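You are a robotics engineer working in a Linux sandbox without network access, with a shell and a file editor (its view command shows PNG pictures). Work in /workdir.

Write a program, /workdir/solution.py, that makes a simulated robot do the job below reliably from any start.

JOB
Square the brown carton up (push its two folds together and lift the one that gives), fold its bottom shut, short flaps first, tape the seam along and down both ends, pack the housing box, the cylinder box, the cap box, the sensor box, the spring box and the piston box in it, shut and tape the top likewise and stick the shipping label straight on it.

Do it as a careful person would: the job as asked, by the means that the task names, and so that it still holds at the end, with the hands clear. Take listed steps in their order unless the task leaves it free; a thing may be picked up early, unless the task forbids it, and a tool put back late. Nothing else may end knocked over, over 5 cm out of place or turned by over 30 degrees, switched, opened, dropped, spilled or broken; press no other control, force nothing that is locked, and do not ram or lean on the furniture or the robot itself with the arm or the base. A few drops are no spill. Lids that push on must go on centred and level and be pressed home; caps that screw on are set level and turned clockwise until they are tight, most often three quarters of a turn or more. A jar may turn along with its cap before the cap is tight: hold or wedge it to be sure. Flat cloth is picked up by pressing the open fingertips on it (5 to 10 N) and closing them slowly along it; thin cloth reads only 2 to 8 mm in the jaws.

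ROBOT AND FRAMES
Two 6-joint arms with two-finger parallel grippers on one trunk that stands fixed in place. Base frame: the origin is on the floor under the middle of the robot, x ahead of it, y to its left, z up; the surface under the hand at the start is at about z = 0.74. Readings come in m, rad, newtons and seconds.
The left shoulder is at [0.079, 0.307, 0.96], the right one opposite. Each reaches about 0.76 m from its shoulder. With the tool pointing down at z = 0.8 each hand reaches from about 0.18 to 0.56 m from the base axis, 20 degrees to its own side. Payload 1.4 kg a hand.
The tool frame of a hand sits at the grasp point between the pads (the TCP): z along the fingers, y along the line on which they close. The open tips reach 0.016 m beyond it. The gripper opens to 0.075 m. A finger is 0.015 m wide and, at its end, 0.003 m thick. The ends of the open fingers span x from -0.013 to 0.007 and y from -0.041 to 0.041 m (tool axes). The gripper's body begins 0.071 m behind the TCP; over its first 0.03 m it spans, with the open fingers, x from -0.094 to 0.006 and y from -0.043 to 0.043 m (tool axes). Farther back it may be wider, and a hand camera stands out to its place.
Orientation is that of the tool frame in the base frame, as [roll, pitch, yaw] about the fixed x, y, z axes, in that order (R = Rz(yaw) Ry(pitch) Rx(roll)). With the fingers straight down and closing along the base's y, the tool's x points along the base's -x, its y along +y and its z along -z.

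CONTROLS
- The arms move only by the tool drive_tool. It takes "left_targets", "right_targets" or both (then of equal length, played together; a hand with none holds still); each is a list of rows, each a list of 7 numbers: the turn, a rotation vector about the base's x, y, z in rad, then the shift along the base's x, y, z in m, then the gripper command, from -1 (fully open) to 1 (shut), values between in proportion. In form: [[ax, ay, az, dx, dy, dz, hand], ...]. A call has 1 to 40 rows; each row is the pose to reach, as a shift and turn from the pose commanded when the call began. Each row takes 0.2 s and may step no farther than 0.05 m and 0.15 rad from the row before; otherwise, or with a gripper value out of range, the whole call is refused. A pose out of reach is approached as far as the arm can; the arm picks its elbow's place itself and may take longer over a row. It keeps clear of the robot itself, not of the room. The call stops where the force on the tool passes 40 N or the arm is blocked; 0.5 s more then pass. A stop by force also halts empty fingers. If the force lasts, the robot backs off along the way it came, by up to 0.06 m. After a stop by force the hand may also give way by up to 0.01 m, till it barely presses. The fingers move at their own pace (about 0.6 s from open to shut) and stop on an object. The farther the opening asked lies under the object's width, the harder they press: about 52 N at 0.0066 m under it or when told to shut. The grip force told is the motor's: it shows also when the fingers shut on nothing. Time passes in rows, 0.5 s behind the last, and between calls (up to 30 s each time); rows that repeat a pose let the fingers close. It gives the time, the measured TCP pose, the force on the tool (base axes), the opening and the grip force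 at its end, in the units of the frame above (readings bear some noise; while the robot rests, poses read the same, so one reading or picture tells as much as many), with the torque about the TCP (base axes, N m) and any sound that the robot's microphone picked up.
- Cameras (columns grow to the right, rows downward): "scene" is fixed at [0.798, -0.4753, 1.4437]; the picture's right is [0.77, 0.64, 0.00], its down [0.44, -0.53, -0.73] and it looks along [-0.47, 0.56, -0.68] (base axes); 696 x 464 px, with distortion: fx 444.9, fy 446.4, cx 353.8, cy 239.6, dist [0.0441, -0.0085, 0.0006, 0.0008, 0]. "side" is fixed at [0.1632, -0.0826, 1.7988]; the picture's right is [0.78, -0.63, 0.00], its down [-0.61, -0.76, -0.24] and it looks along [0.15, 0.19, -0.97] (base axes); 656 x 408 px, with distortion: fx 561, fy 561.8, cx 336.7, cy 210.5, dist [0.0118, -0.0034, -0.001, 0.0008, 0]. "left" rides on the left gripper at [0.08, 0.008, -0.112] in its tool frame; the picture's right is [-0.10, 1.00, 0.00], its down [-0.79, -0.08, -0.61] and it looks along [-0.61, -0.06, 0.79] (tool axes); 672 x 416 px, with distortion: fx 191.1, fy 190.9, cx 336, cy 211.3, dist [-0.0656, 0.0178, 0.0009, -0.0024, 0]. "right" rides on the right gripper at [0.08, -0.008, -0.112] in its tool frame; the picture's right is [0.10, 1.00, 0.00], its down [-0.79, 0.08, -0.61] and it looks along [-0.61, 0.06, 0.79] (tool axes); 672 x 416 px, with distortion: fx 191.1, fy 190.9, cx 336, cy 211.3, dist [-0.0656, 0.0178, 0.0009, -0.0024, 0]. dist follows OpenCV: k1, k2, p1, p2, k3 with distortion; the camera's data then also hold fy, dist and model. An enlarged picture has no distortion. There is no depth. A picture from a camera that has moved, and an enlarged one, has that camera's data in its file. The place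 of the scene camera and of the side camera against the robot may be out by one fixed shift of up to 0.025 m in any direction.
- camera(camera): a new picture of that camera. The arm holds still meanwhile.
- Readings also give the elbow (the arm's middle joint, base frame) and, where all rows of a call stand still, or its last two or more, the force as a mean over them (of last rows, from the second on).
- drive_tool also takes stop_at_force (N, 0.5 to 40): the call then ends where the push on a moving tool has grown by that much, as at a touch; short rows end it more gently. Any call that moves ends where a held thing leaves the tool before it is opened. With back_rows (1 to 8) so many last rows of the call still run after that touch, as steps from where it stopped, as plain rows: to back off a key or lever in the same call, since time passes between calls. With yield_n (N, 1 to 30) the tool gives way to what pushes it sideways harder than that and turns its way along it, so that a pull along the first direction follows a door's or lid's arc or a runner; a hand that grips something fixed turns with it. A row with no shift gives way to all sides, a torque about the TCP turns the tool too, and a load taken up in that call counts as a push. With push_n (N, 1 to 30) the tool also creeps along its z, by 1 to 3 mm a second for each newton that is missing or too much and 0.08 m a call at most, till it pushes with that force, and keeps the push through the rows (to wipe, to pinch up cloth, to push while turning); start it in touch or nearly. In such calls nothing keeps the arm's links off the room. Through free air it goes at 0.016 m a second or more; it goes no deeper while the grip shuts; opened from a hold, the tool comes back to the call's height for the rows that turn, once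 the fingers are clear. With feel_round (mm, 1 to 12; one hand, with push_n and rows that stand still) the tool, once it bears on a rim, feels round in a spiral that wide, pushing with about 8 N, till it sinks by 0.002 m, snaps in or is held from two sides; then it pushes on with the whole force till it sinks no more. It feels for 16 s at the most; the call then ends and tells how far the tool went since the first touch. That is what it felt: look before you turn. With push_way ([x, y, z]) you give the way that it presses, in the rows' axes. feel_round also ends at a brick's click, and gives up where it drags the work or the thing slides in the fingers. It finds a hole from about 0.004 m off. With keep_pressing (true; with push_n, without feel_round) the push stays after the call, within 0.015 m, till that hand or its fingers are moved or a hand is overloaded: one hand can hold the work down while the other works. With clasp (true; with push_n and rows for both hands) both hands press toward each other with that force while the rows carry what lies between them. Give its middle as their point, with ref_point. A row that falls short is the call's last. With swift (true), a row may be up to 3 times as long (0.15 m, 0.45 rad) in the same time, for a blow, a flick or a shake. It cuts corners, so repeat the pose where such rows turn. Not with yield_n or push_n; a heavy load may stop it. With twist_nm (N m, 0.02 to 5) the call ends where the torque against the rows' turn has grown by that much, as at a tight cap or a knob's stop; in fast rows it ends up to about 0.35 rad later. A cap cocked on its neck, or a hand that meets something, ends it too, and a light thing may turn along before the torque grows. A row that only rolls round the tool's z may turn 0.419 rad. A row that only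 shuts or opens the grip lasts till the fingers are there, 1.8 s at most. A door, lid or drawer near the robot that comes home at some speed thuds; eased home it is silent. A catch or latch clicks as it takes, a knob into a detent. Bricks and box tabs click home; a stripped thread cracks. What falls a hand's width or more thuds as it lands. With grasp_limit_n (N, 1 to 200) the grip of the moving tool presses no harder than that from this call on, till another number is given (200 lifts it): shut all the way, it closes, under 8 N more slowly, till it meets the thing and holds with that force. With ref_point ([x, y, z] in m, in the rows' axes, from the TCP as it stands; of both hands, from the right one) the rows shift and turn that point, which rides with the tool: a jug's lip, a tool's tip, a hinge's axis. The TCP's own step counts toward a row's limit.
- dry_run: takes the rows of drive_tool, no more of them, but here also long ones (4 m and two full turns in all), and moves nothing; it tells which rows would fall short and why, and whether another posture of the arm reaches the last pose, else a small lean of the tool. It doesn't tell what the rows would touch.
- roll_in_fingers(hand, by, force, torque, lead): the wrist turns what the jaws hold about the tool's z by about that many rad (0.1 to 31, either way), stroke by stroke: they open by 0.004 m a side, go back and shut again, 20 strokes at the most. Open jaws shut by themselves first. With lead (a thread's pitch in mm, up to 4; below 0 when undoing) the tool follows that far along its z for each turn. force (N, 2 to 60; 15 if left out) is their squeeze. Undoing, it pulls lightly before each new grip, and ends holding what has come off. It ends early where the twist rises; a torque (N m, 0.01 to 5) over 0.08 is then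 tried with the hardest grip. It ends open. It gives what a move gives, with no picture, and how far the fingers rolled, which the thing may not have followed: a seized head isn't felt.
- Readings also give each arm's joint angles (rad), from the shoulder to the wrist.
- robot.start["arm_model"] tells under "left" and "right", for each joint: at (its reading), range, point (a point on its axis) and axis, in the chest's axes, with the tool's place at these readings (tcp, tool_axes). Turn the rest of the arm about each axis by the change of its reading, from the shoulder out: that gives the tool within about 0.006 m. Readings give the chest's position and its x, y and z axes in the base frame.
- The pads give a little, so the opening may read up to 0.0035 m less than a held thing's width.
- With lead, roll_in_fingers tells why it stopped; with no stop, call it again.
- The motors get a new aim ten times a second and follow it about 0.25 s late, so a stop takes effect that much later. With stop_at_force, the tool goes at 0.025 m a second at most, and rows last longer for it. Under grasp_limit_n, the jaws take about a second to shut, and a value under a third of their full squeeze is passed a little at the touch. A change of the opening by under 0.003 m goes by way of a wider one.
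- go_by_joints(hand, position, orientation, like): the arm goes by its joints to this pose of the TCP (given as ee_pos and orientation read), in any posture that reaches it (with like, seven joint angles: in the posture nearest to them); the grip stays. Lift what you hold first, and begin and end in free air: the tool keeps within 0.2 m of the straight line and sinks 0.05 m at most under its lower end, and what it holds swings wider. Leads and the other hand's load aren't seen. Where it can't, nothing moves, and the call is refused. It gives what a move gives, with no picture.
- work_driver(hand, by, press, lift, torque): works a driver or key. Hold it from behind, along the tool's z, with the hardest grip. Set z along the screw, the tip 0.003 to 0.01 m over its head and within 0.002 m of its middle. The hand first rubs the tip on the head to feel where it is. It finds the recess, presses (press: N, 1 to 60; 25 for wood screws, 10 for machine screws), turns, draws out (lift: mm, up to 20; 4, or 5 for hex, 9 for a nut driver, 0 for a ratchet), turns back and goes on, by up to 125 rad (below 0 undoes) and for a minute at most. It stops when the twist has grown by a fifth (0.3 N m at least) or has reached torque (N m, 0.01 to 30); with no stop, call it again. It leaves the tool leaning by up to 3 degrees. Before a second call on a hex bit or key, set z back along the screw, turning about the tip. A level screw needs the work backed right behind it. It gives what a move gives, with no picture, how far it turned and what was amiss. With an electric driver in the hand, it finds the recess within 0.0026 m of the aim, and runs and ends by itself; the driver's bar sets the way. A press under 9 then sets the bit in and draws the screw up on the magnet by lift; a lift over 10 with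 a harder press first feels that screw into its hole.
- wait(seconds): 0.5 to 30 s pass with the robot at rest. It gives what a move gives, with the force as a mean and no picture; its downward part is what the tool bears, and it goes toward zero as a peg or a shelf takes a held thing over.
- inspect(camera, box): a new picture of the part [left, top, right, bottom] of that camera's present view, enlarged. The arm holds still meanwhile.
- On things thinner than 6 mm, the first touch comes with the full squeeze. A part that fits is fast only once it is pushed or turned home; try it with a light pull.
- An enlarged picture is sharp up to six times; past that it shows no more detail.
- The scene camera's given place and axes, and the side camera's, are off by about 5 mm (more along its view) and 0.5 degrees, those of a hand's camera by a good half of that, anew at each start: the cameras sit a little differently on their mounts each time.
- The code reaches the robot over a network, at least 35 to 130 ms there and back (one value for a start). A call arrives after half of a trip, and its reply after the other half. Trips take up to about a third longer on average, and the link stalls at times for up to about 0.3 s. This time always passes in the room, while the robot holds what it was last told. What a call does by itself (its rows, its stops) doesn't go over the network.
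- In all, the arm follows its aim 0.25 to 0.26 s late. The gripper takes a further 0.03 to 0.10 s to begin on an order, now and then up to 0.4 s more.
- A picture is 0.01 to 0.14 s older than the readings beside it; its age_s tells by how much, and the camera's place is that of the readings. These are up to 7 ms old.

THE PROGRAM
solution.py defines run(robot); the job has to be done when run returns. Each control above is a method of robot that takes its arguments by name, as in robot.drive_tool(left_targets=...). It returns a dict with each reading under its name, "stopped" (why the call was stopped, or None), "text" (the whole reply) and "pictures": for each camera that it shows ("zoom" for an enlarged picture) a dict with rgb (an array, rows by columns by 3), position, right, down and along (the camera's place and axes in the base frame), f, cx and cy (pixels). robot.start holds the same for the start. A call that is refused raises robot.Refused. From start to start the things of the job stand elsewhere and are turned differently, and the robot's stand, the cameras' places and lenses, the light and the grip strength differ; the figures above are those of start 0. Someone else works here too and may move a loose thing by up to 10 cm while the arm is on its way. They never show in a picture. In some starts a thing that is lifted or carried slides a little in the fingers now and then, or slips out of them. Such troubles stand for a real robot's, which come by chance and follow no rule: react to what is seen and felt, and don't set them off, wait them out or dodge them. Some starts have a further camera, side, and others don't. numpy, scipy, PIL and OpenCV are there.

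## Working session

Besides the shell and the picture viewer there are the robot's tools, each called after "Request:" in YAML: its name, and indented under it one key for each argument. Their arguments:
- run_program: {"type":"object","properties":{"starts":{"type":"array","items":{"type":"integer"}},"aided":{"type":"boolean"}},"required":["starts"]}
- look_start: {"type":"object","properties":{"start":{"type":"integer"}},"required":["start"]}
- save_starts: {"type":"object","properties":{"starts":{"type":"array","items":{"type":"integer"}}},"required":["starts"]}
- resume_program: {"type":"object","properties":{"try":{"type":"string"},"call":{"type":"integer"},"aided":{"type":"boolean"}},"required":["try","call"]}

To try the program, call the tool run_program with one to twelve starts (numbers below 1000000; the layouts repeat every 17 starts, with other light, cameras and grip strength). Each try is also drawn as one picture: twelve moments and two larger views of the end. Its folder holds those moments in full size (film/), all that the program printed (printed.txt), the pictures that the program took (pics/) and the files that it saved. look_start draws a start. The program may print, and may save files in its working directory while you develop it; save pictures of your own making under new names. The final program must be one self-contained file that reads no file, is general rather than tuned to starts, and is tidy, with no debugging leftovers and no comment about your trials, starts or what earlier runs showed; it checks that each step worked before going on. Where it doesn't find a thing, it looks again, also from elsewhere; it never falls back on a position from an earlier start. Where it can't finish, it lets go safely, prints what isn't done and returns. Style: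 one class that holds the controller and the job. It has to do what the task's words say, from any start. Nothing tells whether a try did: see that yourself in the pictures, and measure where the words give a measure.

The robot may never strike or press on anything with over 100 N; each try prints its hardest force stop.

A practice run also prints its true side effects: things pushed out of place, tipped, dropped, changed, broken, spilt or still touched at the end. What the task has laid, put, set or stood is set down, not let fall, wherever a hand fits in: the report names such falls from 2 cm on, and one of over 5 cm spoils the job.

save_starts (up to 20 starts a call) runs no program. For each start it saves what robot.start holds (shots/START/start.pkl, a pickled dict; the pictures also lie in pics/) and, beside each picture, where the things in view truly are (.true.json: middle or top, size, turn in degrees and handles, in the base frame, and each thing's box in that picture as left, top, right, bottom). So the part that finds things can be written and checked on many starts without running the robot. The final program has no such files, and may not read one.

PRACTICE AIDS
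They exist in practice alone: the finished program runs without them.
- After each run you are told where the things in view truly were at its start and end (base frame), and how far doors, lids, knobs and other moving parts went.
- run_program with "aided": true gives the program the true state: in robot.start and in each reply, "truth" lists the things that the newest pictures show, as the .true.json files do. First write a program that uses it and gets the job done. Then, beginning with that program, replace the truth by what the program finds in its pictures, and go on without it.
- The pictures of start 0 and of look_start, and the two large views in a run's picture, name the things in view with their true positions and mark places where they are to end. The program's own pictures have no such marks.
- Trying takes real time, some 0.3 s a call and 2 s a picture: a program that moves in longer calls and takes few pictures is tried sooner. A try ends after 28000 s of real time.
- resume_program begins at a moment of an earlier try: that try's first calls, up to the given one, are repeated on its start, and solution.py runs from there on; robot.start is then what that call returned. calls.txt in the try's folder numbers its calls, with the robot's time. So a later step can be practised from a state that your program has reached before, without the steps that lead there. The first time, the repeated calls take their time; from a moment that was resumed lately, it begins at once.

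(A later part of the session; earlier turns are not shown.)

```bash
cd /workdir; cat src/h_carton.py
```

```text
    # ------------------------------------------------------------ working on the carton

    def refind(self, views, model, guess, spread, screens, widely):
        """Fits a model that begins with x, y and yaw, seeking it round about if need be: numbers and share."""
        found = [fit(views, model, guess, spread, screens=screens)[::2]]
        middle = np.mean([part.pos for part in model(guess)], 0)
        for view in best_views(views, middle, 0.15, 2) if widely and found[0][1] < 0.72 else ():
            for _, *place in search([view], lambda *site: model(np.r_[site, guess[3:]]), guess[:2], 0.14,
                                    guess[2] + np.arange(-48, 49, 8), screens, 0.01)[:3]:
                found.append(fit(views, model, np.r_[place, guess[3:]], spread, screens=screens)[::2])
        return max(found, key=lambda result: result[1] + 0.12 * (result is found[0]))

    def fit_carton(self, views, carton, widely):
        def shaped(x):
            return carton._replace(site=x[:3], corner=x[3], upper=x[4:])

        spread = np.r_[PLACE_DOUBT, 0.5 if carton.lower or carton.corner < 5 else 8,
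                       np.where(np.abs(carton.upper) < 10, 2, 12)]
        x, share = self.refind(views, lambda x: shaped(x).parts(), np.r_[carton.site, carton.corner, carton.upper],
                               spread, self.obstacles(["carton", "board"])[1:], widely)
        return shaped(x), share

    def merit(self, views, carton, share):
        """How well a state of the carton explains the views: by its outline, what it covers and its inner edges."""
        parts, others = carton.parts(), self.obstacles(["carton"])[1:]
        return share + sum(cover(view, parts, others, self.carton.centre()) / 0.02
                           + inner_edges(view, parts, others) / 330 for view in views)

    def see(self):
        """Looks at the carton with all cameras: it is in one of the `outcomes`, and in the first if held down."""
        self.outcomes = self.outcomes or (self.carton,)
        states = self.outcomes[:1] if self.aims["left"].force.any() else self.outcomes
        self.carton = states[0]
        x, y, height = self.carton.centre()
        site, idle = vec(x, y, self.carton.site[2]), [hand for hand in HANDS if not self.busy(hand)]
        self.approach(*at_site(site, self.steps_for(watching(height, site[2], idle), site, ())))
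        views = self.watch(states[0].centre(), 0.27) + [self.look(hand) for hand in idle]
        for widely in (False, True):
            carton, share = max((self.fit_carton(views, state, widely) for state in states),
                                key=lambda seen: self.merit(views, *seen))
            if share > 0.72:
                break
        if share < 0.5:
            raise RuntimeError("the carton is not as it should be")
        self.carton, self.outcomes = carton, ()
        for name in ("gun", "board"):
            if name in self.places:
                self.update(name, views)
        return views

    def update(self, name, views, widely=False):
        """Corrects a thing's place by the views; tells whether they show it."""
        place, share = max((self.refind(views, lambda x: THINGS[name].model(*x), self.places[name] + (0, 0, by),
                                        PLACE_DOUBT, self.obstacles([name, "board"])[1:], widely)
                            for by in ((0, 90) if name in BLOCKS else (0,))), key=lambda found: found[1])
        if share > 0.65:
            self.places[name] = place
        return share > 0.65

    def approach(self, step):
        """Takes the hands to a step, first the one that would be in the other's way."""
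        def room(hand):
            other = OTHER[hand]
            return self.clearance(self.body(hand, getattr(step, hand)), self.body(other, self.aims[other]), STAND)

        for hand in sorted(aims_of(step), key=room, reverse=True):
            self.travel(hand, getattr(step, hand))

    def steps_for(self, recipe, site, without=("carton",)):
        plan = self.plan([recipe], site, without)
        if plan.margin < -0.02:
            raise RuntimeError("there is no room to work")
        return plan.steps[0]

    def begin(self, recipe, *changes):
        """Goes to a recipe's first step, checks from there where the carton is, and gives the steps at that site.

        Each of the `changes` tells how the carton may be after them.
        """
        steps = self.steps_for(recipe, self.carton.site)
        self.park(*set(HANDS) - set(aims_of(steps[0])))
        self.approach(at_site(self.carton.site, steps)[0])
        views = self.watch(self.carton.centre(), 0.27) + [self.look(hand) for hand in aims_of(steps[0])]
        seen, share = self.fit_carton(views, self.carton, False)
        if share < 0.45 or np.linalg.norm(seen.centre() - self.carton.centre()) > 0.015:
            raise RuntimeError("the carton has moved")
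        self.carton, self.outcomes = seen, (*(seen._replace(**change) for change in changes), seen)
        return at_site(seen.site, steps)

    def perform(self, recipe, *changes):
        """Goes through a recipe and looks what has come of it."""
        self.move(*self.begin(recipe, *changes))
        self.see()

    def site_for(self, recipes, enough):
        """A better site for these recipes than the carton's own, or None if that has room enough."""
        here = min(self.plan(recipes, self.carton.site).margin,
                   *self.footing(rim_balls(self.carton), planes(self.obstacles(["carton"])), self.carton.site))
        if here > enough:
            return None
        there = self.plan(recipes, self.carton.site, roaming=self.carton)
        return there.site if there.margin > here + 0.005 else None

    def fingertip(self, hand):
        pos, rot = self.true_pose(hand)
        return pos + rot @ CORNER

    def span(self):
        return np.linalg.norm(self.fingertip("left") - self.fingertip("right"))

    def square_up(self):
        for enough in (0.004, -0.002, -0.006) if self.carton.corner < 12 else ():
            site = self.site_for([squaring(), hoisting()], enough)
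            if site is None:
                break
            self.perform(carrying(pressing(), pressing(), seen_from(self.carton.site, site), 1.8), {"site": site})
        steps = self.begin(squaring(self.raised), {"corner": 88}, {"corner": 35})
        touch, push, lift, finish = steps[:3], steps[3:7], steps[7:9], steps[9:]
        self.move(*touch)
        for hand in HANDS:
            self.errors[hand][14] += np.clip(TABLE - self.fingertip(hand)[2], -0.004, 0.004)
        self.move(*push)
        flat = self.span()
        if flat < LENGTH + WIDTH - 0.028:
            self.raised -= 0.002
            raise RuntimeError("a fingertip slipped off its fold")
        for harder in (1.05, 1.2, 1.35):
            self.move(Step(*(aim._replace(force=harder * aim.force) for aim in lift[0][:2]), 0.008, 2), lift[1])
            if flat - self.span() > 0.004:
                break
        if not 0.004 < flat - self.span() < 0.045:
            self.move(lift[0], *push[::-1], touch[1])
            self.raised += 0.0015
            raise RuntimeError("the carton did not open")
        self.move(*finish)
        self.see()

    def stand_up(self):
        site = self.plan([tucking(TABLE + RIM, 170), pinching(90), dangling()], TUCKING_SITE,
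                         roaming=self.carton._replace(lying=False)).site
        self.perform(carrying(hoisting(self.carton.corner), dangling(), seen_from(self.carton.site, site)),
                     {"site": site, "lying": False})

    def splay(self):
        """Bends back long flaps that lean inward, since the short flaps would jam against their ends."""
        for side, bent in zip((1, -1), self.carton.upper[1::2]):
            if 2.5 - 1.5 * self.retries < bent < 12:
                self.perform(splaying(self.carton.centre()[2], side))

    def tuck_bottom(self):
        square, tuck = self.carton._replace(corner=90), tucking(TABLE + RIM, 170)
        if max(square.upper) < 12:
            site = self.plan([tuck, pinching(90), towing(TABLE + RIM)], square.site, roaming=square).site
            self.perform(carrying(pinching(self.carton.corner), pinching(92), seen_from(square.site, site)),
                         {"site": site, "corner": 90})
        self.splay()
        self.perform(tuck, {"upper": (90, 0, 90, 0)})

    def lay_down(self):
        self.make_room([ROLL_DOWN, ROLL_OVER], TAPING_SITE)
        site = self.carton.site + OFF_MIDDLE * heading(self.carton.site[2] + 90)
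        self.perform(ROLL_DOWN, Carton(site, 90, lower=90)._asdict())

    def turn_upright(self):
        self.make_room([ROLL_OVER], TAPING_SITE)
        site = self.carton.site - OFF_MIDDLE * heading(self.carton.site[2] + 90)
        self.perform(ROLL_OVER, {"site": site, "lying": False})

    def tow(self, recipes, liked, reserved=()):
        """Drags the carton to where these recipes have most room, by its far flap if that stands upright."""
        centre, friction = self.carton.centre()[2], 0.3 + 0.25 * len(self.done & set(BOXES))
        hold = clasping(centre * Z) if self.carton.lying or max(self.carton.upper[1::2]) > 12 else towing(centre)
        site = self.plan([*recipes, hold], liked, roaming=self.carton, reserved=reserved).site
        if not alike(site, self.carton.site):
            self.perform(carrying(hold, hold, seen_from(self.carton.site, site), friction), {"site": site})

    def make_room(self, recipes, liked, reserved=(), anyway=False):
        """Tows the carton if the recipes lack room where it is."""
        if anyway or self.plan(recipes, self.carton.site).margin < -0.01:
            self.tow(recipes, liked, reserved)

    def tuck_top(self):
        tuck = tucking(TABLE + FACE, 124)
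        self.tow([tuck], TUCKING_SITE)
        self.splay()
        self.perform(tuck, *({"upper": (right, 0, left, 0)} for right, left in ((65, 65), (65, 15), (15, 65))))

    # ------------------------------------------------------------ taking things up

    def locate(self, name):
        """Looks all over the table for a thing that is not where it was; gives its name as it now stands, or None."""
        stances = [stance for stance in THINGS if stance.startswith(name)]
        self.places = {other: place for other, place in self.places.items() if other not in stances}
        views = self.look_round(OVER_MIDDLE + OVER_SIDE)
        place, merit, stance = max(((*self.find(stance, views, self.haunt(name, True), 0.55), stance)
                                    for stance in stances), key=lambda found: found[1])
        if merit < 0.27:
            return None
        self.places[stance] = place
        return stance

    def take(self, name, recipe):
        """Takes up a thing by a recipe in the frame of its place, after a look from just above it."""
        for _ in range(4):
            if name not in self.places:
                raise RuntimeError(f"the {name} is not where it was")
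            place = self.places[name]
            turns = (0, 180) if name in BLOCKS else (0,)
            plan = min((self.plan([recipe], place + (0, 0, by), [name, "board"]) for by in turns),
                       key=lambda plan: np.linalg.norm(plan.costs))
            if plan.margin < -0.03:
                del self.places[name]
                raise RuntimeError(f"the {name} is out of reach")
            self.places[name], steps = plan.site, plan.steps[0]
            self.approach(at_site(plan.site, steps)[0])
            views = self.watch(vec(*place[:2], TABLE), 0.27) + [self.look(hand) for hand in aims_of(steps[0])]
            if not (self.update(name, views, True) or any(self.update(name, [view]) for view in views[::-1])):
                del self.places[name]
            elif alike(self.places[name], plan.site):
                self.update(name, views[-1:])
                off_board = np.any(np.abs(seen_from(self.places["board"], self.places[name])[:2]) > BOARD_SIZE / 2)
                self.move(*at_site(self.places[name], steps, (TABLE - BOARD_TOP) * (name in BLOCKS and off_board)))
                return self.places.pop(name)
        raise RuntimeError(f"the {name} does not lie still")

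    def true_grasp(self, hand, parts, grasp):
        """How a hand truly holds a thing with these parts, as its own camera shows."""
        views, (pos, rot) = [self.look(hand)], self.true_pose(hand)

        def changed(x):
            return grasp[0] + x[:3], from_rotvec(x[3:]) @ grasp[1]

        def model(x):
            axes = rot @ changed(x)[1].T
            return [part._replace(pos=pos - axes @ changed(x)[0], rot=axes) for part in parts]

        x, _, share = fit(views, model, np.zeros(6), (0.008, 0.001, 0.004, 0.015, 0.06, 0.015))
        return changed(x if share > 0.4 else np.zeros(6))

    def gun_grasp(self):
        return self.true_grasp("right", gun_parts("gun", 0, 0, 0), GUN_GRASP)

    def fetch_gun(self):
        """Sees to it that the gun lies on its own side and within reach, bringing it back to its place if need be."""
        stances = [*GUN_STANCES, "gun"]
        for _ in stances:
            stance = next((name for name in stances if name in self.places), None) or self.locate("gun")
            if stance is None:
                raise RuntimeError("the tape gun is not to be seen")
            place, without = self.places[stance], [stance, "board"]
            if stance == "gun" and self.plan([taking_gun()], place, ["carton", *without]).margin > -0.02:
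                return
            grasp = min(handle_grasps(stance), key=lambda grasp: np.linalg.norm(np.r_[
                self.plan([fetching_gun(stance, grasp)], place, without).costs,
                self.plan([tipping_gun(stance, grasp)], self.gun_place, without).costs]))
            self.fetched = stance, grasp
            self.take(stance, fetching_gun(stance, grasp))
            self.put_gun_back()

    # ------------------------------------------------------------ sealing

    def seal(self, end):
        """Shuts the long flaps that face up and tapes them."""
        centre = self.carton.centre()[2]
        shutting, *later = {"bottom": (shutting_bottom, ROLL_DOWN, ROLL_OVER),
                            "top": (shutting_top, labelling(PINCHES[1]))}[end]
        self.fetch_gun()
        bent = max(self.carton.upper[1], 0)
        shutting = shutting(bent) if bent < 30 else shutting_again(centre, bent)
        self.make_room([shutting, taping(centre), *later], TAPING_SITE, [self.room_for_gun()], anyway=bent < 12)
        changes = [{"upper": (90, far, 90, near)} for far, near in ((90, 90), (50, 50), (90, 25), (45, 8), (15, 50))]
        if min(self.carton.upper[1::2]) < 72:
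            self.perform(shutting, *changes)
        self.outcomes = tuple(self.carton._replace(**change) for change in changes)
        if min(self.carton.upper[1::2]) < 55:
            raise RuntimeError("the long flaps did not shut")
        self.carton, self.outcomes = self.outcomes[0], self.outcomes[:2]
        self.fetched = None
        place = self.take("gun", taking_gun())
        if self.plan([taking_gun()], self.gun_place, ()).margin < -0.01:
            self.gun_place = place
        self.tape()
        self.put_gun_back()
        if not np.nanmin(self.tape_profile(self.see())) > 0.075:
            raise RuntimeError("the tape has a gap")
        self.done.add(end)

    def room_for_gun(self):
        """The space that the carton must leave for the hand that takes the gun."""
        body = self.body("right", at_site(self.places["gun"], taking_gun().steps(0.058))[1].right)
        return shadow(np.vstack([body.hand, body.links]) + (0, 0, 0, 0.008), self.carton.centre()[2] + FACE)

    def tape(self):
        centre, site = self.carton.centre()[2], self.carton.site
        self.travel("right", at_site(site, self.steps_for(taping(centre), site))[0].right)
        above, hold, *steps = at_site(site, self.steps_for(taping(centre, self.gun_grasp()), site))
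        wall, corner, rest = steps[:4], steps[4:7], steps[7:]
        if not self.busy("left"):
            self.travel("left", above.left)
            self.move(hold)
        self.move(above._replace(left=None), *wall)
        ahead = -heading(site[2])
        yielded = max(-self.miss("right", wall[-1].right) @ ahead - 0.006, 0)
        for further in (0, 0.008, 0.016):
            self.move(*at_site((yielded + further) * ahead, corner))
            if self.miss("right", self.aims["right"])[2] < 0.012:
                self.move(*at_site(yielded * ahead, rest))
                return
        raise RuntimeError("the roller does not get over the edge")

    def tape_profile(self, views):
        """How much yellower the seam is than the card beside it, from the left leg's end to the right one's."""
        top, rot = self.carton.centre() + FACE * Z, turn(Z, self.carton.site[2])
        depths = np.arange(0.014, 0.036, 0.01)
        spots = ([(-END * X - depth * Z, -X) for depth in depths[::-1]]
                 + [(x * X, Z) for x in np.linspace(-0.1, 0.1, 21)] + [(END * X - depth * Z, X) for depth in depths])
        profile = np.full(len(spots), np.nan)
        for index, (spot, normal) in enumerate(spots):
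            points = top + (spot + np.outer((-0.008, 0.008, -0.045, 0.045), Y)) @ rot.T
            for view in views:
                pixels, facing = project(view, points), unit(view["pose"][0] - points[0]) @ rot @ normal
                if facing > 0.25 and sample(view["free"], pixels).min() > 0.9:
                    yellow = sample(view["tone"], pixels) @ (1, -1, 0)
                    profile[index] = np.fmax(profile[index], yellow[:2].min() - yellow[2:].mean())
        return profile

    def put_gun_back(self):
        """Lays the gun in its place; one that had fallen is tipped over there, and has to be sought anew."""
        self.park("left")
        place = self.gun_place
        if self.fetched:
            steps = at_site(place, self.steps_for(tipping_gun(*self.fetched), place, ()))
            self.approach(steps[0])
            self.move(*steps)
            self.places[self.fetched[0]] = place
            self.park("right")
            self.locate("gun")
            return
        self.approach(at_site(place, self.steps_for(taking_gun(), place))[-1])
        above, beside, down, low, high = at_site(place, self.steps_for(taking_gun(self.gun_grasp()), place))
        self.move(high, low._replace(pace=0.012), down._replace(pace=0.004, hold=1, grips=None))
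        self.places["gun"] = place
        self.move(beside._replace(hold=3), above)
        self.update("gun", [self.look("right")], True)

    # ------------------------------------------------------------ packing and labelling

    def pack(self, name):
        if not self.busy("left"):
            stance = name if name in self.places else self.locate(name)
            if stance is None and np.linalg.norm((self.lost_at - self.carton.centre())[:2]) < END:
                self.done.add(name)
                return
            if stance in FALLEN:
                yaw = self.take(stance, laying(stance))[2] + 90 * stance.endswith("end")
                self.places[name] = vec(*self.aims["left"].pos[:2], yaw)
            self.make_room([stowing(box) for box in BOXES if box not in self.done], PACKING_SITE,
                           anyway=not self.done & set(BOXES))
            self.park("right")
            self.take(name, taking_box(name))
        self.approach(at_site(self.carton.site, self.steps_for(stowing(name), self.carton.site))[0])
        grasp = self.true_grasp("left", box_parts(name, 0, 0, 0), box_grasp(name))
        self.move(*self.begin(stowing(name, grasp[0] - box_grasp(name)[0])))
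        self.done.add(name)

    def lay_label(self):
        self.park("left")
        if not self.busy("right"):
            if "label" not in self.places and not self.locate("label"):
                raise RuntimeError("the label is not to be seen")
            self.pinch = max(PINCHES, key=lambda pinch: min(
                self.plan([taking_label(pinch)], self.places["label"], ["label", "board"]).margin, 0)
                + 0.1 * min(self.plan([labelling(pinch)], self.carton.site).margin, 0))
            self.make_room([labelling(self.pinch)], TAPING_SITE)
            self.places["label"] = self.take("label", taking_label(self.pinch))
        site = self.carton.site
        above, *steps = self.steps_for(labelling(self.pinch), site)
        self.approach(*at_site(site, [above]))
        views = self.see() + [self.look("right")]
        if not alike(site, self.carton.site):
            raise RuntimeError("the carton has moved")

        def model(x):
            return label_parts(LABEL_SPOT + vec(0.016, 0, x[3]), x[4], *x[:3] + self.pinch.turned)

        doubt = (0.01, 0.01, 10, 0.004, 4)
        hanging = fit(views, model, np.r_[site, CARTON_TOP + 0.079, 46], doubt)[0]
        if max(fit([view], model, hanging, doubt, [0.004])[2] for view in views) < 0.4:
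            raise RuntimeError("the label does not hang in the fingers as it should")
        self.park("left")
        self.move(*at_site(self.carton.site, at_site(seen_from(hanging[:3], site), steps)))
        self.done.add("laid")

    def press_label(self):
        views, site = self.see(), self.carton.site + self.pinch.turned
        place, share = self.refind(views, lambda x: label_parts(CARTON_TOP * Z, 0, *x),
                                   site + turn(Z, site[2]) @ LABEL_SPOT, PLACE_DOUBT, (), True)
        if share < 0.5:
            raise RuntimeError("the label is not on the carton")
        steps = at_site(place, self.steps_for(dabbing(), place))
        self.park("left")
        self.approach(steps[0])
        self.move(*steps)
        self.done.add("pressed")
```

```bash
cd /workdir; cat src/f_core.py; cat dev.py; cat /tmp/whole2.py
```

```text
class Packer:
    """Controls the robot and does the job."""

    def __init__(self, robot):
        self.robot = robot
        self.readings = robot.start
        self.cameras = {name: picture for name, picture in robot.start["pictures"].items() if name != "zoom"}
        self.errors = {name: np.zeros(18 if name in HANDS else 6) for name in self.cameras}
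        self.casts = {}
        self.places = {}
        self.carton = self.pinch = self.gun_place = self.fetched = None
        self.raised = 0.0
        self.lost_at = ZERO
        self.outcomes = ()
        self.done = set()
        self.retries = 0
        self.room = self.table = np.full(FLOOR.shape[:2], 1, np.float32)
        self.sent = {hand: self.read_pose(hand) for hand in HANDS}
        self.aims = {hand: Aim(*self.sent[hand], WIDE) for hand in HANDS}
        self.unsure = set()
        self.drag = {hand: np.zeros(6) for hand in HANDS}

    # ------------------------------------------------------------ readings

    def call(self, control, **arguments):
        reply = getattr(self.robot, control)(**arguments)
        if "left_ee_pos" in reply:
            self.readings = reply
        return reply

    def read_pose(self, hand):
        return (vec(*self.readings[hand + "_ee_pos"]),
                Rotation.from_euler("xyz", self.readings[hand + "_orientation"]).as_matrix())

    def opening(self, hand):
        return self.readings[hand + "_opening"]

    def true_pose(self, hand, read=None, errors=None):
        """Where the tool truly is when its pose reads so."""
        errors = self.errors[hand] if errors is None else errors
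        arm = chain(hand, joints_for(hand, *(read or self.read_pose(hand)))[0] + errors[:6])
        tilt, pivot = from_rotvec(errors[15:18]), vec(0.4, 0, TABLE)
        return pivot + errors[12:15] + tilt @ (arm.tcp - pivot), tilt @ arm.rot

    def joints(self, hand, aim):
        """The joint angles, as they would read, that put the tool truly at the aim, and their room."""
        errors = self.errors[hand]
        tilt, pivot = from_rotvec(-errors[15:18]), vec(0.4, 0, TABLE)
        joints, room = joints_for(hand, pivot + tilt @ (aim.pos - errors[12:15] - pivot), tilt @ aim.rot)
        joints -= errors[:6]
        return joints, min(joint_room(joints), room + 0.1)

    def aim_at(self, hand, joints):
        return Aim(*self.true_pose(hand, chain(hand, vec(*joints))[:2]), self.aims[hand].opening,
                   load=self.aims[hand].load)

    # ------------------------------------------------------------ moving

    def command(self, hand, aim, drag):
        joints = loaded(hand, aim, self.joints(hand, aim)[0]) + drag
        return chain(hand, np.clip(joints, JOINT_RANGE[:, 0] + 0.02, JOINT_RANGE[:, 1] - 0.02))[:2]

    def move(self, *steps):
        """Takes the hands through the steps, in as few calls as may be."""
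        paths = {hand: [self.aims[hand]] for step in steps for hand in aims_of(step)}
        for index, step in enumerate(steps):
            ends = {hand: (path[-1], getattr(step, hand) or path[-1]) for hand, path in paths.items()}
            count = max(self.rows_between(hand, *ends[hand], step.pace) for hand in paths)
            for hand, (start, end) in ends.items():
                paths[hand] += [blend(start, end, row / count) for row in range(1, count + 1)] + [end] * step.hold
            if step.grips or step.short or step.exact or index == len(steps) - 1:
                for first in range(1, len(paths[hand]), 40):
                    self.drive({hand: path[first:first + 40] for hand, path in paths.items()})
                if step.exact:
                    self.settle(step)
                paths = {hand: [self.aims[hand]] for hand in paths}
                self.check(step)

    def miss(self, hand, aim):
        """From where the aim's point of the tool is to where it should be."""
        pos, rot = self.true_pose(hand)
        return aim.pos - pos + (aim.rot - rot) @ aim.at

    def check(self, step):
        for hand, aim in aims_of(step).items():
            if step.grips and not max(step.grips - 0.006, 0.0004) < self.opening(hand) < step.grips + 0.009:
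                raise RuntimeError(f"the {hand} hand does not hold what it should")
            miss = self.miss(hand, aim)
            if step.short and (miss[2] < -step.short or np.linalg.norm(miss[:2]) > 0.026):
                raise RuntimeError(f"the {hand} hand does not get down to where it should")

    def settle(self, step):
        """Nudges the hands till they are at their aims, but for the way in which they press."""
        for _ in range(3):
            nudged = {}
            for hand, aim in aims_of(step).items():
                miss = self.miss(hand, aim)
                miss -= unit(aim.force) * (miss @ unit(aim.force))
                if np.linalg.norm(miss) > 0.05:
                    raise RuntimeError(f"something holds the {hand} hand back")
                if np.linalg.norm(miss) > 0.0016:
                    nudge = np.clip(0.8 * miss, -0.012, 0.012)
                    nudged[hand] = [aim._replace(pos=self.aims[hand].pos + share * nudge) for share in (0.4, 0.8, 1)]
            if not nudged:
                return
            self.drive(nudged)

    def rows_between(self, hand, start, end, pace):
        (pos0, rot0), (pos1, rot1) = (self.command(hand, aim, 0) for aim in (start, end))
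        return int(max(np.linalg.norm(pos1 - pos0) / pace, np.linalg.norm(to_rotvec(rot1 @ rot0.T)) / 0.12)) + 1

    def rows_for(self, hand, path):
        """The rows that take a hand along a path, leading each joint by what its friction holds it back."""
        (sent_pos, sent_rot), before, rows = self.sent[hand], self.joints(hand, self.aims[hand])[0], [np.zeros(7)]
        for aim in path:
            joints, last = self.joints(hand, aim)[0], from_rotvec(rows[-1][:3])
            self.drag[hand], before = np.clip(self.drag[hand] + 2 * (joints - before), -JOINT_DRAG, JOINT_DRAG), joints
            pos, rot = self.command(hand, aim, self.drag[hand])
            turned = from_rotvec(at_most(to_rotvec(rot @ sent_rot.T @ last.T), 0.145)) @ last
            moved = rows[-1][3:6] + at_most(pos - sent_pos - rows[-1][3:6], 0.049)
            rows.append(np.r_[to_rotvec(turned), moved, 1 - 2 * aim.opening / WIDE])
        return np.array(rows)

    def drive(self, paths):
        """Sends the hands along paths of equal length, going on past rows that fall only a little short."""
        rows = {hand: self.rows_for(hand, path) for hand, path in paths.items()}
        reply = self.call("drive_tool", **{hand + "_targets": rows[hand][1:].tolist() for hand in paths},
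                          grasp_limit_n=min(aim.load.squeeze for path in paths.values() for aim in path))
        if reply["stopped"]:
            for hand in HANDS:
                self.sent[hand] = self.read_pose(hand)
                self.aims[hand] = Aim(*self.true_pose(hand), self.aims[hand].opening, load=self.aims[hand].load)
            self.unsure = set(HANDS)
            raise RuntimeError(reply["stopped"])
        shorts = {hand: (int(row), float(metres), float(radians)) for hand, row, metres, radians in re.findall(
            r"(left|right) hand out of reach.*?row (\d+).*?short by (\S+) m and (\S+) rad", reply["text"])}
        done = min([row for row, _, _ in shorts.values()] + [len(path) for path in paths.values()])
        for hand, path in paths.items():
            (before, row), (_, metres, radians) = rows[hand][done - 1:done + 1], shorts.get(hand, ZERO)
            self.sent[hand] = (self.sent[hand][0] + row[3:6] + at_most((before - row)[3:6], metres),
                               from_rotvec(row[:3] + at_most((before - row)[:3], radians)) @ self.sent[hand][1])
            self.aims[hand] = path[done - 1]
        self.unsure |= set(shorts)
        for hand, (_, metres, radians) in shorts.items():
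            if metres > 0.03 or radians > 0.14:
                self.aims[hand] = self.aim_at(hand, joints_for(hand, *self.sent[hand])[0])
                raise RuntimeError(f"the {hand} hand cannot reach where it should")
        if any(path[done:] for path in paths.values()):
            self.drive({hand: path[done:] for hand, path in paths.items()})

    def body(self, hand, aim):
        joints, room = self.joints(hand, aim)
        told = loaded(hand, aim, joints)
        balls, arm = hand_balls(round(aim.opening, 3)), chain(hand, told)
        told_links = link_balls(arm)
        links = link_balls(chain(hand, joints)) if aim.force.any() else told_links
        return Body(np.vstack([placed(np.vstack([balls, aim.load.balls]), aim.pos, aim.rot), links[-2:]]), links[:-2],
                    np.vstack([placed(balls, arm.tcp, arm.rot), told_links[-2:]]), told_links[:-2],
                    min(room - 0.1, joint_room(told), 2 * (JOINT_GIVE - np.abs(told - joints).max()),
                        6 * (TOOL_GIVE - np.linalg.norm(arm.tcp - aim.pos))))

    def clearance(self, own, other, solids):
        """The room to spare between one arm's body and itself, the other's, the stand, walls and solids."""
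        real, hand, links = np.vstack(own[:2]), own.told_hand, own.told_links
        least = min(gap(np.vstack([hand, links[-3:]]), STAND) - 0.028, gap(own.hand, STAND) - 0.012,
                    apart(hand[:-2], links[:6]) - 0.022, gap(real, solids),
                    (on_floor(self.room, real) - 1.55 * real[:, 3]).min())
        if other is not None:
            least = min(least, apart(real, np.vstack(other[:2])) - 0.01,
                        *(apart(one.hand, two.links[5:10]) - 0.045 for one, two in ((own, other), (other, own))),
                        apart(hand, other.told_hand) - 0.013, apart(hand[:-2], other.told_links) - 0.05,
                        apart(links, np.vstack([other.told_hand[:-2], other.told_links])) - 0.05)
        return least

    def obstacles(self, without=()):
        """The parts of all things that stand on the table."""
        parts = [TABLE_TOP] + (self.carton.parts() if self.carton and "carton" not in without else [])
        for name, place in self.places.items():
            if name not in without and name != "carton":
                parts += THINGS[name].model(*place)
        return parts

    def travel(self, hand, goal):
        """Takes a hand through free air to an aim, round whatever is in the way."""
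        solids, other = planes(self.obstacles()), self.body(OTHER[hand], self.aims[OTHER[hand]])
        first, last = (np.clip(self.joints(hand, aim)[0], *JOINT_RANGE.T) for aim in (self.aims[hand], goal))

        def on_the_way(joints):
            return self.aim_at(hand, joints)._replace(opening=goal.opening)

        def spare(joints):
            off_axis = np.linalg.norm((chain(hand, joints).points[-1] - SHOULDER[hand])[:2])
            return min(self.clearance(self.body(hand, on_the_way(joints)), other, solids), off_axis - 0.11)

        def between(stops):
            return np.vstack([np.linspace(a, b, int(np.abs((b - a) * JOINT_LEVER).sum() / 0.04) + 2)[1:]
                              for a, b in zip(stops, stops[1:])])

        ends = [(joints, min(spare(joints), 0.02) - 0.003) for joints in (first, last)]
        chance = np.random.default_rng(0)
        detours = [[np.clip(first + share * (last - first) + chance.normal(0, size, 6) / np.sqrt(JOINT_LEVER),
                            JOINT_RANGE[:, 0] + 0.05, JOINT_RANGE[:, 1] - 0.05) for share in shares]
                   for size in np.linspace(0.05, 0.4, 250) for shares in ((0.5,), (0.1, 0.9))]
        best = (-np.inf, None)
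        for stops in [[]] + detours:
            path, worst = between([first, *stops, last]), 0
            for joints in chance.permutation(path):
                wanted = min(0.02, *(end + 0.1 * np.abs((joints - at) * JOINT_LEVER).sum() for at, end in ends))
                worst = min(worst, spare(joints) - wanted)
                if worst < best[0]:
                    break
            else:
                best = (worst, path)
            if best[0] >= 0:
                break
        if best[0] < -0.022:
            raise RuntimeError(f"there is no free way for the {hand} hand")
        self.move(*(Step(**{hand: aim}, pace=0.04) for aim in [*map(on_the_way, best[1][:-1]), goal]))

    def park(self, *hands):
        for hand in hands:
            if np.abs(self.joints(hand, self.aims[hand])[0] - PARKED).max() > 0.02:
                self.travel(hand, self.aim_at(hand, PARKED))
            if hand in self.unsure:
                self.unsure.remove(hand)
                self.call("go_by_joints", hand=hand, position=self.sent[hand][0].tolist(),
                          orientation=Rotation.from_matrix(self.sent[hand][1]).as_euler("xyz").tolist(),
                          like=list(self.readings[hand + "_joint angles"]))

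    # ------------------------------------------------------------ planning

    def busy(self, hand):
        """Whether a hand presses on something or carries it."""
        return bool(self.aims[hand].force.any() or self.aims[hand].load.name)

    def margins(self, steps, solids):
        """For each aim of the steps, the room to spare in the joints and round the arm, in metres."""
        margins, bodies = [], {hand: self.body(hand, self.aims[hand]) for hand in HANDS if self.busy(hand)}
        for step in steps:
            bodies.update({hand: self.body(hand, aim) for hand, aim in aims_of(step).items()})
            for hand in aims_of(step):
                margins += [0.1 * bodies[hand].room, self.clearance(bodies[hand], bodies.get(OTHER[hand]), solids)]
        return margins

    def footing(self, rim, solids, site):
        """The room to spare round a carton's rim at a site, and between its foot and the table's edge."""
        balls = placed(rim, vec(*site[:2], 0), turn(Z, site[2]))
        return [gap(balls, solids), on_floor(self.room, balls).min() - 0.02,
                on_floor(self.table, 0.75 * balls[:, :2] + 0.25 * site[:2]).min()]

    def plan(self, recipes, site, without=("carton",), roaming=None, reserved=()):
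        """Chooses the recipes' arguments, and a site for a `roaming` carton, so that most room is left."""
        solids = planes(self.obstacles(without))
        footing = partial(self.footing, roaming and rim_balls(roaming), planes([*self.obstacles(without), *reserved]))
        sites = [(0.15, site[0], 0.65), (-0.4, site[1], 0.4), (-160, site[2], 30)] if roaming else []
        low, best, high = np.reshape(sum((list(recipe.choices) for recipe in recipes), sites), (-1, 3)).T
        liked = 1 + np.clip((best - low) / (high - low), 0.02, 0.98)

        @lru_cache(None)
        def judge(index, place, choice):
            steps = recipes[index].steps(*choice)
            return steps, self.margins(at_site(place, steps), solids)

        def outcome(shares):
            values = iter(low + (shares - 1) * (high - low))
            place = vec(*islice(values, 3)) if roaming else site
< truncated lines 267-369 >
...re * np.mean([search([each], thing.model, place[:2], 0.008, place[2:], others[1:],
                                                          0.004)[0, 0] for each in near])
                        best, merit = (place, support) if support > merit else (best, merit)
        return best, merit
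"""dev wrapper: builds job from src/, logs calls, compares with truth, saves state for resume"""
import sys,os,glob,pickle,json,time,traceback,copy
os.environ.setdefault('OMP_NUM_THREADS','1'); os.environ.setdefault('OPENBLAS_NUM_THREADS','1')
SRC=''.join(open(_f).read() for _f in sorted(glob.glob(os.environ.get('SRCDIR','/workdir/src')+'/*.py'))); open('job.py','w').write(SRC); exec(compile(SRC,os.path.abspath('job.py'),'exec'))
def f3(v,n=3): return ('['+' '.join(f'{x:.{n}f}' for x in v)+']').replace('-0 ','0 ').replace('-0]','0]')
Load.__new__.__defaults__=(None,200)
def qn(r): return getattr(r.steps,'__qualname__','gun')
def restore(s,res):
    s.lost_at=ZERO; s.raised=0.; s.retries=0; s.unsure=set(); s.done={'survey'}; s.outcomes=(); s.fetched=None; s.__dict__.update(pickle.load(open(res,'rb'))); s.__dict__.setdefault('gun_place',s.places.get('gun'))
    s.aims={h:a if a.load.centre is not None else a._replace(load=NO_LOAD) for h,a in s.aims.items()}
class Dev(Packer):
    def __init__(s,robot,res=None):
        s.fh=open('log.txt','w'); s.rec=open('rec.pkl','wb'); s.n=0; s.truth={}; s.seen={}; s.t0=time.time(); s.npic=0
        if res:
            restore(s,res); s.robot=robot
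        else:
            super().__init__(robot); s.note('start',{},robot.start)
    def log(s,*a): print(*a,file=s.fh,flush=True)
    def keep(s,tag):
        pickle.dump({k:v for k,v in s.__dict__.items() if k not in('robot','fh','rec','t0','npic','V','chunk','after','roller','stop','maxfail','nfail')},open(f'state_{tag}.pkl','wb'))
        s.log(f'=== {tag} call {s.n} t={s.readings["time_s"]:.0f} real={time.time()-s.t0:.0f} cpu={time.process_time():.0f}')
    def note(s,control,a,r):
        pickle.dump((s.n,control,a,{**r,'pictures':{k:{**p,'rgb':cv2.imencode('.png',p['rgb'])[1]} for k,p in (r.get('pictures') or {}).items() if control in('start','camera','inspect')}}),s.rec); s.rec.flush()
        o=[]
        if control not in('camera','inspect'): s.fresh=set()
        for t in r.get('truth') or []:
            k=t['name']; s.truth[k]=t; s.fresh.add(k)
            if 'now' in t:
                a=''.join(w[0] if w!='back' else 'k' for w in k.split()[2:]); b=t['now']
                if a not in('kw','rw') and abs(s.seen.get(a,0)-b)>1.5: o.append(f'{a}={b:.0f}'); s.seen[a]=b
            elif 'centre' in t and 'hose' not in k:
                a=k.split()[-1] if 'box' not in k else k.split()[0]; b=np.r_[np.array(t['centre'])*1e3,t['yaw'],t['tilt']]
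                if k in s.seen and np.abs(s.seen[k]-b).max()>2.5: o.append(a+f3(b,0)); s.seen[k]=b
                s.seen.setdefault(k,b)
        if any(x.startswith('carton') for x in o): o=[x for x in o if not x.startswith(tuple(BOXES))]
        return ' '.join(o)
    def call(s,control,**a):
        r=super().call(control,**a); s.n+=1; s.extra=s.note(control,a,r)
        ex=[l[:160] for l in r['text'].split('\n') if l and not l.startswith(('stops so far','left_','right_','chest','time_s','left joints allow','right joints allow','taken','hardest press','head pan'))]
        if ex and control=='drive_tool': s.extra+=' !! '+' | '.join(ex)
        if control!='drive_tool' and s.extra: s.log(f'#{s.n}',s.extra)
        return r
    chunk=40
    def drive(s,steps):
        n=len(next(iter(steps.values()))); k=40 if any(f.name=='travel' for f in traceback.extract_stack()) else s.chunk if s.n<getattr(s,'chunk_till',1e9) else 40
        for i in range(0,n,k): s.drive1({h:P[i:i+k] for h,P in steps.items()})
    after=None
    def drive1(s,steps):
        try: super().drive(steps)
        finally:
            fr=[f for f in traceback.extract_stack() if f.filename.endswith('job.py') and f.name not in('move','travel','drive','settle')] or traceback.extract_stack()[-3:-2]
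            o=f'#{s.n} {fr[-1].name[:7]}'
            for h,P in steps.items():
                p,R=s.true_pose(h); a=P[-1]; F=np.array(s.readings[h+'_force']); e=(p+R@a.at-a.pos-a.rot@a.at)*1e3
                o+=f' {h[0].upper()}'+(f'e{f3(e,0)}' if abs(e).max()>3 else '')+(f'F{f3(F,0)}' if abs(F).max()>4 else '')
                if s.readings[h+'_grip_force']>3 and s.opening(h)>.0002: o+=f" op{s.opening(h)*1e3:.1f}"
            if s.after==s.roller: s.roller(' '.join(re.findall('heard: (.*)',s.extra)))
            elif not(fr[-1].name in('survey','park','approach') and not s.extra):
                s.log(o,s.extra)
                if s.after: s.after()
    def fit_carton(s,views,carton,widely):
        c,sh=super().fit_carton(views,carton,widely); o=f'   fit{len(views)}{"W"*widely} {sh:.2f} {f3(c.site*[1e3,1e3,1],0)} c{c.corner:.0f} {f3(c.upper,0)}'
        t=s.true_carton()
        if t: o+=' err'+f3(np.r_[(c.centre()-t[0]-s.gauge)*1e3,wrap(c.site[2]-t[1],180)],0)
        if sh>.45: s.log(o)
        s.npic+=1; cv2.imwrite(f'fit{s.n}_{s.npic}.jpg',np.hstack([crop(v,c.parts(),c.centre(),.24,360) for v in views])); return c,sh
    def true_carton(s):
        W={k:s.truth['brown carton'+k] for k in('',' back wall',' left wall',' right wall') if 'brown carton'+k in s.fresh}
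        for a,b in(('',' back wall'),(' left wall',' right wall')):
            if a in W and b in W: p,q=np.array(W[a]['centre']),np.array(W[b]['centre']); return (p+q)/2,(azimuth(q-p) if a else W[a]['yaw'])
    def plan(s,recipes,site,*a,**k):
        t=time.time(); p=super().plan(recipes,site,*a,**k)
        if (p.margin<.006 or k.get('roaming')) and 'spy' not in qn(recipes[0]): s.log(f'   plan {" ".join(qn(r)[:7] for r in recipes)} m{p.margin*1e3:.0f}',f3(p.site*[1e3,1e3,1],0) if k.get('roaming') else '',f'{time.time()-t:.0f}s')
        return p
    def stages(s,*names):
        for n in names:
            try: getattr(s,n.split('-')[0])(*n.split('-')[1:]) if isinstance(n,str) else n()
            except Exception as e:
                s.log('FAIL',n,repr(e) if isinstance(e,RuntimeError) else repr(e)+' '.join(f'{f.name}:{f.lineno}' for f in traceback.extract_tb(e.__traceback__))); s.keep('fail'); s.carton and s.watch(s.carton.centre(),.25); return False
            if n=='survey': s.compare()
            s.keep(n if isinstance(n,str) else n.__name__)
        return True
    gauge=np.zeros(3); nstage=0; stop=None
    def attempt(s,action):
        n='-'.join([action.func.__name__,*action.args]) if isinstance(action,partial) else action.__name__
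        if n==s.stop: raise SystemExit
        def act():
            try: action()
            except Exception as e:
                s.log('FAIL',n,repr(e)[:200],' '.join(f'{f.name}:{f.lineno}' for f in traceback.extract_tb(e.__traceback__)[1:5 if isinstance(e,RuntimeError) else 20])); s.nfail=getattr(s,'nfail',0)+1; s.keep(f'fail{s.n}')
                if s.nfail>s.maxfail: s.carton and s.watch(s.carton.centre(),.25); raise SystemExit
                raise
        ok=super().attempt(act)
        if ok and n=='survey': s.compare()
        if ok: s.keep(n+(str(s.n) if n=='recover' or os.path.exists(f'state_{n}.pkl') else ''))
        return ok
    maxfail=3
    def work(s):
        if type(s).__name__=='Dev': sys.stdout=open(os.devnull,'w')
        try: super().work(); s.log('END',[w for w,_ in s.undone()][:1])
        except SystemExit: s.log('STOPPED')
        if s.carton and type(s).__name__=='Dev': cv2.imwrite('end.png',np.hstack([crop(v,None,s.carton.centre(),.17,320) for v in s.watch(s.carton.centre(),.2)]))
    def tape_profile(s,views):
        p=super().tape_profile(views); s.log('   tape',f3(p[[0,1,2,3,8,13,18,23,24,25,26]]*100,0),f'min{np.nanmin(p)*100:.0f}'); cv2.imwrite(f'tape{s.n}.png',unroll(s,views)); return p
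    def true_grasp(s,hand,parts,grasp):
        g=super().true_grasp(hand,parts,grasp); s.log('   grasp',f3((g[0]-grasp[0])*1e3,0),f3(np.degrees(to_rotvec(g[1]@grasp[1].T)),0)); return g
    def fingertip(s,h):
        p=super().fingertip(h)
        if traceback.extract_stack()[-2].name=='square_up': s.log(f'   touch {h} {(p[2]-TABLE)*1e3:.1f}')
        return p
    def gun_grasp(s): s.grasp=super().gun_grasp(); return s.grasp
    def roller(s,x=''):
        a=s.aims['right']; p,R=s.true_pose('right'); g=getattr(s,'grasp',GUN_GRASP); G=R@g[1].T; C=turn(Z,-s.carton.site[2]); top=s.carton.centre()+FACE*Z
        o=f"#{s.n} {x} tilt{np.degrees(np.arctan2(-G[2,0],(C@G)[0,0])):.0f} ax{f3(np.degrees(C@G[:,2])[::2],0)} aim{f3(C@(a.pos+a.rot@a.at-top)*1e3,0)} is{f3(C@(p+R@a.at-top)*1e3,0)}"
        if 'red tape gun' in s.fresh: o+=' true-est'+f3(C@(s.truth['red tape gun']['centre']+s.gauge-p+G@g[0])*1e3,0)
        s.log(o)
    def compare(s):
        t=s.truth.get('brown carton back wall')
        if t: s.gauge=np.r_[(s.places['carton']+.075*heading(s.places['carton'][2])-t['centre'])[:2],0]
        o=''
        for n,p in s.places.items():
            t=s.truth.get({'carton':'brown carton','gun':'red tape gun','label':'shipping label','board':'order board'}.get(n,n+' box'))
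            if t:
                c=np.array(t['centre'])+(.075*heading(t['yaw']) if n=='carton' else 0)
                o+=f' {n[:3]}'+f3(np.r_[(p[:2]-c[:2])*1e3,wrap(p[2]-t['yaw']-(90 if n=='label' else 0),360 if n in('gun','label') else 180)],0)
        s.log('err',o)
def paint(v,parts,dim=True):
    im=np.ascontiguousarray((v['rgb']*((.7+.3*v['free'][...,None]) if dim else 1))[...,::-1].astype(np.uint8))
    if parts:
        o=outline(v,parts)
        for p,i in zip(o.pixel,o.inner): cv2.circle(im,tuple(np.round(p).astype(int).tolist()),1,(255,0,255) if i else (0,0,255),-1)
    return im
def records(run):
    f=open(run+'/rec.pkl','rb')
    while True:
        try: n,c,a,r=pickle.load(f)
        except EOFError: return
        for p in r['pictures'].values(): p['rgb']=cv2.imdecode(p['rgb'],1)
        yield n,c,a,r
class Replay:
    Refused=ValueError
    def __init__(s,run): s.it=records(run); s.start=next(s.it)[3]
    def __getattr__(s,k):
        def f(**a):
            n,c,_,r=next(s.it); assert c==k,(n,c,k); return r
        return f
def crop(v,parts,p,r,size=260):
    c=project(v,p)[0]; k=size/2/(r*v['focal'][0]/max(.05,(p-v['pose'][0])@v['pose'][1][:,2]))
    im=cv2.warpAffine(np.ascontiguousarray((v['rgb']*(.8+.2*v['free'][...,None]))[...,::-1]),np.array([[k,0,size/2-k*c[0]],[0,k,size/2-k*c[1]]]),(size,size),flags=cv2.INTER_CUBIC).clip(0,255).astype(np.uint8)
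    if parts:
        o=outline(v,parts)
        for q,i in zip((o.pixel-c)*k+size/2,o.inner): cv2.circle(im,tuple(np.round(q).astype(int).tolist()),1,(255,255,0) if i else (255,0,255),-1)
    return im
def roll(d,x,z,tilt,along=0,up=0,y=-.003,**how):
    a=holding(GUN_LOAD,d.grasp,vec(x,y,d.carton.centre()[2]+FACE+z),turn(Y,tilt)@turn(X,90),ROLLER,vec(along,0,up))
    d.move(*at_site(d.carton.site,[Step(right=a,**{'pace':.006,**how})]))
def shot(d,p,r,cams=('scene','side'),size=300):
    p=d.carton.centre()+turn(Z,d.carton.site[2])@vec(*p)
    vs=[v for v in d.watch(p,r) if v['camera'] in cams]+[d.look(h) for h in HANDS if h in cams]
    d.V=getattr(d,'V',[])+[np.vstack([(255*(crop(v,None,p,r,size)/255)**.75).astype(np.uint8) for v in vs])]; cv2.imwrite('/workdir/v/a.png',np.hstack(d.V))
def unroll(d,views,c=None):
    """the seam's band, unrolled: left wall, top, right wall; best view of each"""
    c=c or d.carton; o=[]; R=turn(Z,c.site[2]); top=c.centre()+FACE*Z
    vv=np.arange(.06,-.06,-.001)[:,None,None]*Y
    for n,P in((-X,-END*X+np.arange(-.09,0,.001)[:,None]*Z),(Z,np.arange(-END,END,.001)[:,None]*X),(X,END*X-np.arange(0,.09,.001)[:,None]*Z)):
        Q=top+(P+vv)@R.T; m=Q.mean((0,1))
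        v=max(views,key=lambda v:sample(v['free'],project(v,Q)).mean()**3*min(v['focal'][0],900)*((v['pose'][0]-m)@R@n)/np.linalg.norm(v['pose'][0]-m)**2)
        im=sample(v['rgb'],project(v,Q)); im=(im*150/np.median(im[...,0])).clip(0,255); im[:4,::10]=255; o+=[im,0*im[:,:2]]
    return np.hstack(o)[...,::-1].astype(np.uint8)
def tips(d):
    def f(x=''):
        C=turn(Z,-d.carton.site[2]); o=f'#{d.n}'; O=vec(*d.carton.site[:2],TABLE)
        for h in HANDS:
            a=d.aims[h]; p,R=d.true_pose(h); o+=f' {h[0].upper()}{f3(C@(p+R@a.at-O)*1e3,0)}z{(a.pos+a.rot@a.at-O)[2]*1e3:.0f} F{f3((C@d.readings[h+"_force"])[::2],0)}'
        t=d.truth['brown carton']; w=[d.truth['brown carton '+k+' wall']['now'] for k in('left','right') if 'brown carton '+k+' wall' in d.fresh]
        d.log(o,f"c{f3(C@(t['centre']+d.gauge-O)*1e3,0)} y{wrap(t['yaw']-d.carton.site[2]):.0f} t{t['tilt']:.0f} w{f3(w[:1],1)}")
    d.roller=d.after=f
def walls(d):
    def f(x=''):
        T=d.truth; o=f'#{d.n}'
        c={k:np.array(T['brown carton'+k]['centre'])+d.gauge for k in('',' back wall',' left wall',' right wall')}
        up=unit(c[' back wall']-c['']); u=unit(c[' right wall']-c[' left wall']); ax=unit(cross(up,u)); n=cross(ax,up)
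        for h in HANDS:
            a=d.aims[h]; p,R=d.true_pose(h); q=p+R@a.at-c[f' {h} wall']
            o+=f' {h[0].upper()}{f3(np.array([q@n,q@ax,q@up])*1e3,0)} F{f3(turn(Z,-d.carton.site[2])@d.readings[h+"_force"],0)}'
        d.log(o,f"z{(c[''][2]+c[' back wall'][2])/2*1e3:.0f} t{np.degrees(np.arcsin(-ax[2])):.0f} c{np.degrees(np.arccos(up@u)):.0f}",sum('brown carton'+k in d.fresh for k in c))
    d.roller=d.after=f
def _span(s):
    v=Packer.span(s); C=turn(Z,-s.carton.site[2]); O=vec(*s.carton.site[:2],TABLE)
    s.log(f'   span{v*1e3:.0f}',*[f3(C@(p+R@CORNER-O)*1e3,1) for p,R in map(s.true_pose,HANDS)]); return v
Dev.span=_span
def true_roller(T):
    """roller centre relative to the true top centre of the carton, and the gun's true tilt"""
    g=T['red tape gun']; c=np.array(g['centre']); h=np.array(g['handles'][0])-c
    f,b=(np.array(T['brown carton'+k]['centre']) for k in('',' back wall')); psi=wrap(T['brown carton']['yaw']+50,180)-50; C=turn(Z,-psi); h=C@h
    tilt=np.degrees(np.arctan2(h[2],-h[0]))+HANDLE_OFF
    return C@(c-(f+b)/2)-FACE*Z+turn(Y,tilt)@turn(X,90)@ROLLER,tilt
HANDLE_OFF=10.5
import sys; sys.path.insert(0,'/workdir')
import dev
from dev import *
def run(robot):
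    d=Dev(robot); d.stop=STOP; d.maxfail=7
    m=int(re.search(r'start(\d+)',os.getcwd()+' '+os.path.realpath('.')).group(1))
    if m in NOSIDE: d.cameras.pop('side',0); d.errors.pop('side',0); d.log('no side')
    if m in FINE:
        dev.LEG=FINE[m]
        def move(s,*steps):
            if 'bottom' in s.done: dev.LEG=.055
            fine=traceback.extract_stack()[-2].name=='tape' and len(steps)>3 and 'bottom' in s.done
            if fine: s.chunk=1 if len(steps)==5 else 2; s.after=s.roller
            try: Packer.move(s,*steps)
            finally:
                if fine: s.chunk=40; s.after=None
        Dev.move=move
    if m in SPLAY:
        def splay(s):
            s.retries=5*('bottom' in s.done or m==SPLAY[0]); Packer.splay(s)
        Dev.splay=splay
    d.work()
```

```bash
cd /workdir; ls runs/101_start157 | grep -v '^fit' | head -40; head -c 1500 runs/101_start157/calls.txt; echo; sed -n 150,156p runs/101_start157/calls.txt | cut -c1-400; ls runs/101_start157/pics | head -5; ls runs/101_start157/pics | wc -l; df -h /workdir | tail -1
```

```text
calls.txt
end.png
film
film.png
job.py
log.txt
pics
printed.txt
rec.pkl
solution.py
state_fail216.pkl
state_fail296.pkl
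state_fail524.pkl
state_lay_label.pkl
state_pack-cap.pkl
state_pack-cylinder.pkl
state_pack-housing.pkl
state_pack-piston.pkl
state_pack-sensor.pkl
state_pack-spring.pkl
state_park-left-right.pkl
state_press_label.pkl
state_recover236.pkl
state_recover307.pkl
state_recover533.pkl
state_seal-bottom.pkl
state_seal-top.pkl
state_square_up.pkl
state_stand_up.pkl
state_survey.pkl
state_tuck_bottom.pkl
state_tuck_top.pkl
state_turn_upright.pkl
tape284.png
tape590.png
1 2.9 s drive_tool
2 4.7 s drive_tool
3 4.8 s camera
4 7.9 s drive_tool
5 8.0 s camera
6 12.8 s drive_tool
7 12.9 s camera
8 21.6 s drive_tool
9 25.0 s drive_tool
10 25.1 s camera
11 32.2 s drive_tool
12 32.3 s camera
13 38.0 s drive_tool
14 38.0 s camera
15 42.3 s drive_tool
16 42.4 s camera
17 46.3 s drive_tool
18 46.4 s camera
19 55.1 s drive_tool
20 56.0 s drive_tool
21 56.1 s camera
22 62.6 s drive_tool
23 69.7 s drive_tool
24 69.8 s camera
25 72.8 s drive_tool
26 72.9 s camera
27 77.8 s drive_tool
28 77.9 s camera
29 86.6 s drive_tool
30 90.0 s drive_tool
31 90.1 s camera
32 97.2 s drive_tool
33 97.2 s camera
34 102.9 s drive_tool
35 103.0 s camera
36 107.3 s drive_tool
37 107.4 s camera
38 111.2 s drive_tool
39 111.3 s camera
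40 120.0 s drive_tool
41 121.1 s drive_tool
42 121.2 s camera
43 127.7 s drive_tool
44 127.8 s camera
45 127.9 s camera
46 160.2 s drive_tool
47 165.0 s drive_tool
48 165.1 s inspect
49 165.3 s inspect
50 165.4 s camera
51 165.5 s camera
52 174.5 s drive_tool
53 176.1 s drive_tool
54 179.9 s drive_tool
55 183.7 s drive_tool
56 183.8 s inspect
57 183.9 s inspect
58 184.1 s camera
59 184.2 s camera
60 191.7 s drive_tool
61 195.3 s drive_tool
62 195.4 s inspect
63 195.5 s inspect
64 195.7 s camera
65 195.8 s camera
66 199.9 s drive_tool
67 202.5 s drive_tool
68 203.7 s drive_tool
69 206.9 s drive_tool
70 209.7 s drive_tool
71 218.3 s drive_tool
72 227.0 s drive_tool
73 229.8 s drive_tool
74 233.2 s drive_tool
75 237.6 s drive_tool
76 237.7 s inspect

150 468.1 s drive_tool
151 474.8 s drive_tool
152 474.9 s inspect
153 475.0 s inspect
154 475.1 s camera
155 475.2 s camera
156 510.2 s drive_tool
000_left.json
000_left.png
000_right.json
000_right.png
000_scene.json
518
/dev/vda        252G   17G   65G  21% /
```

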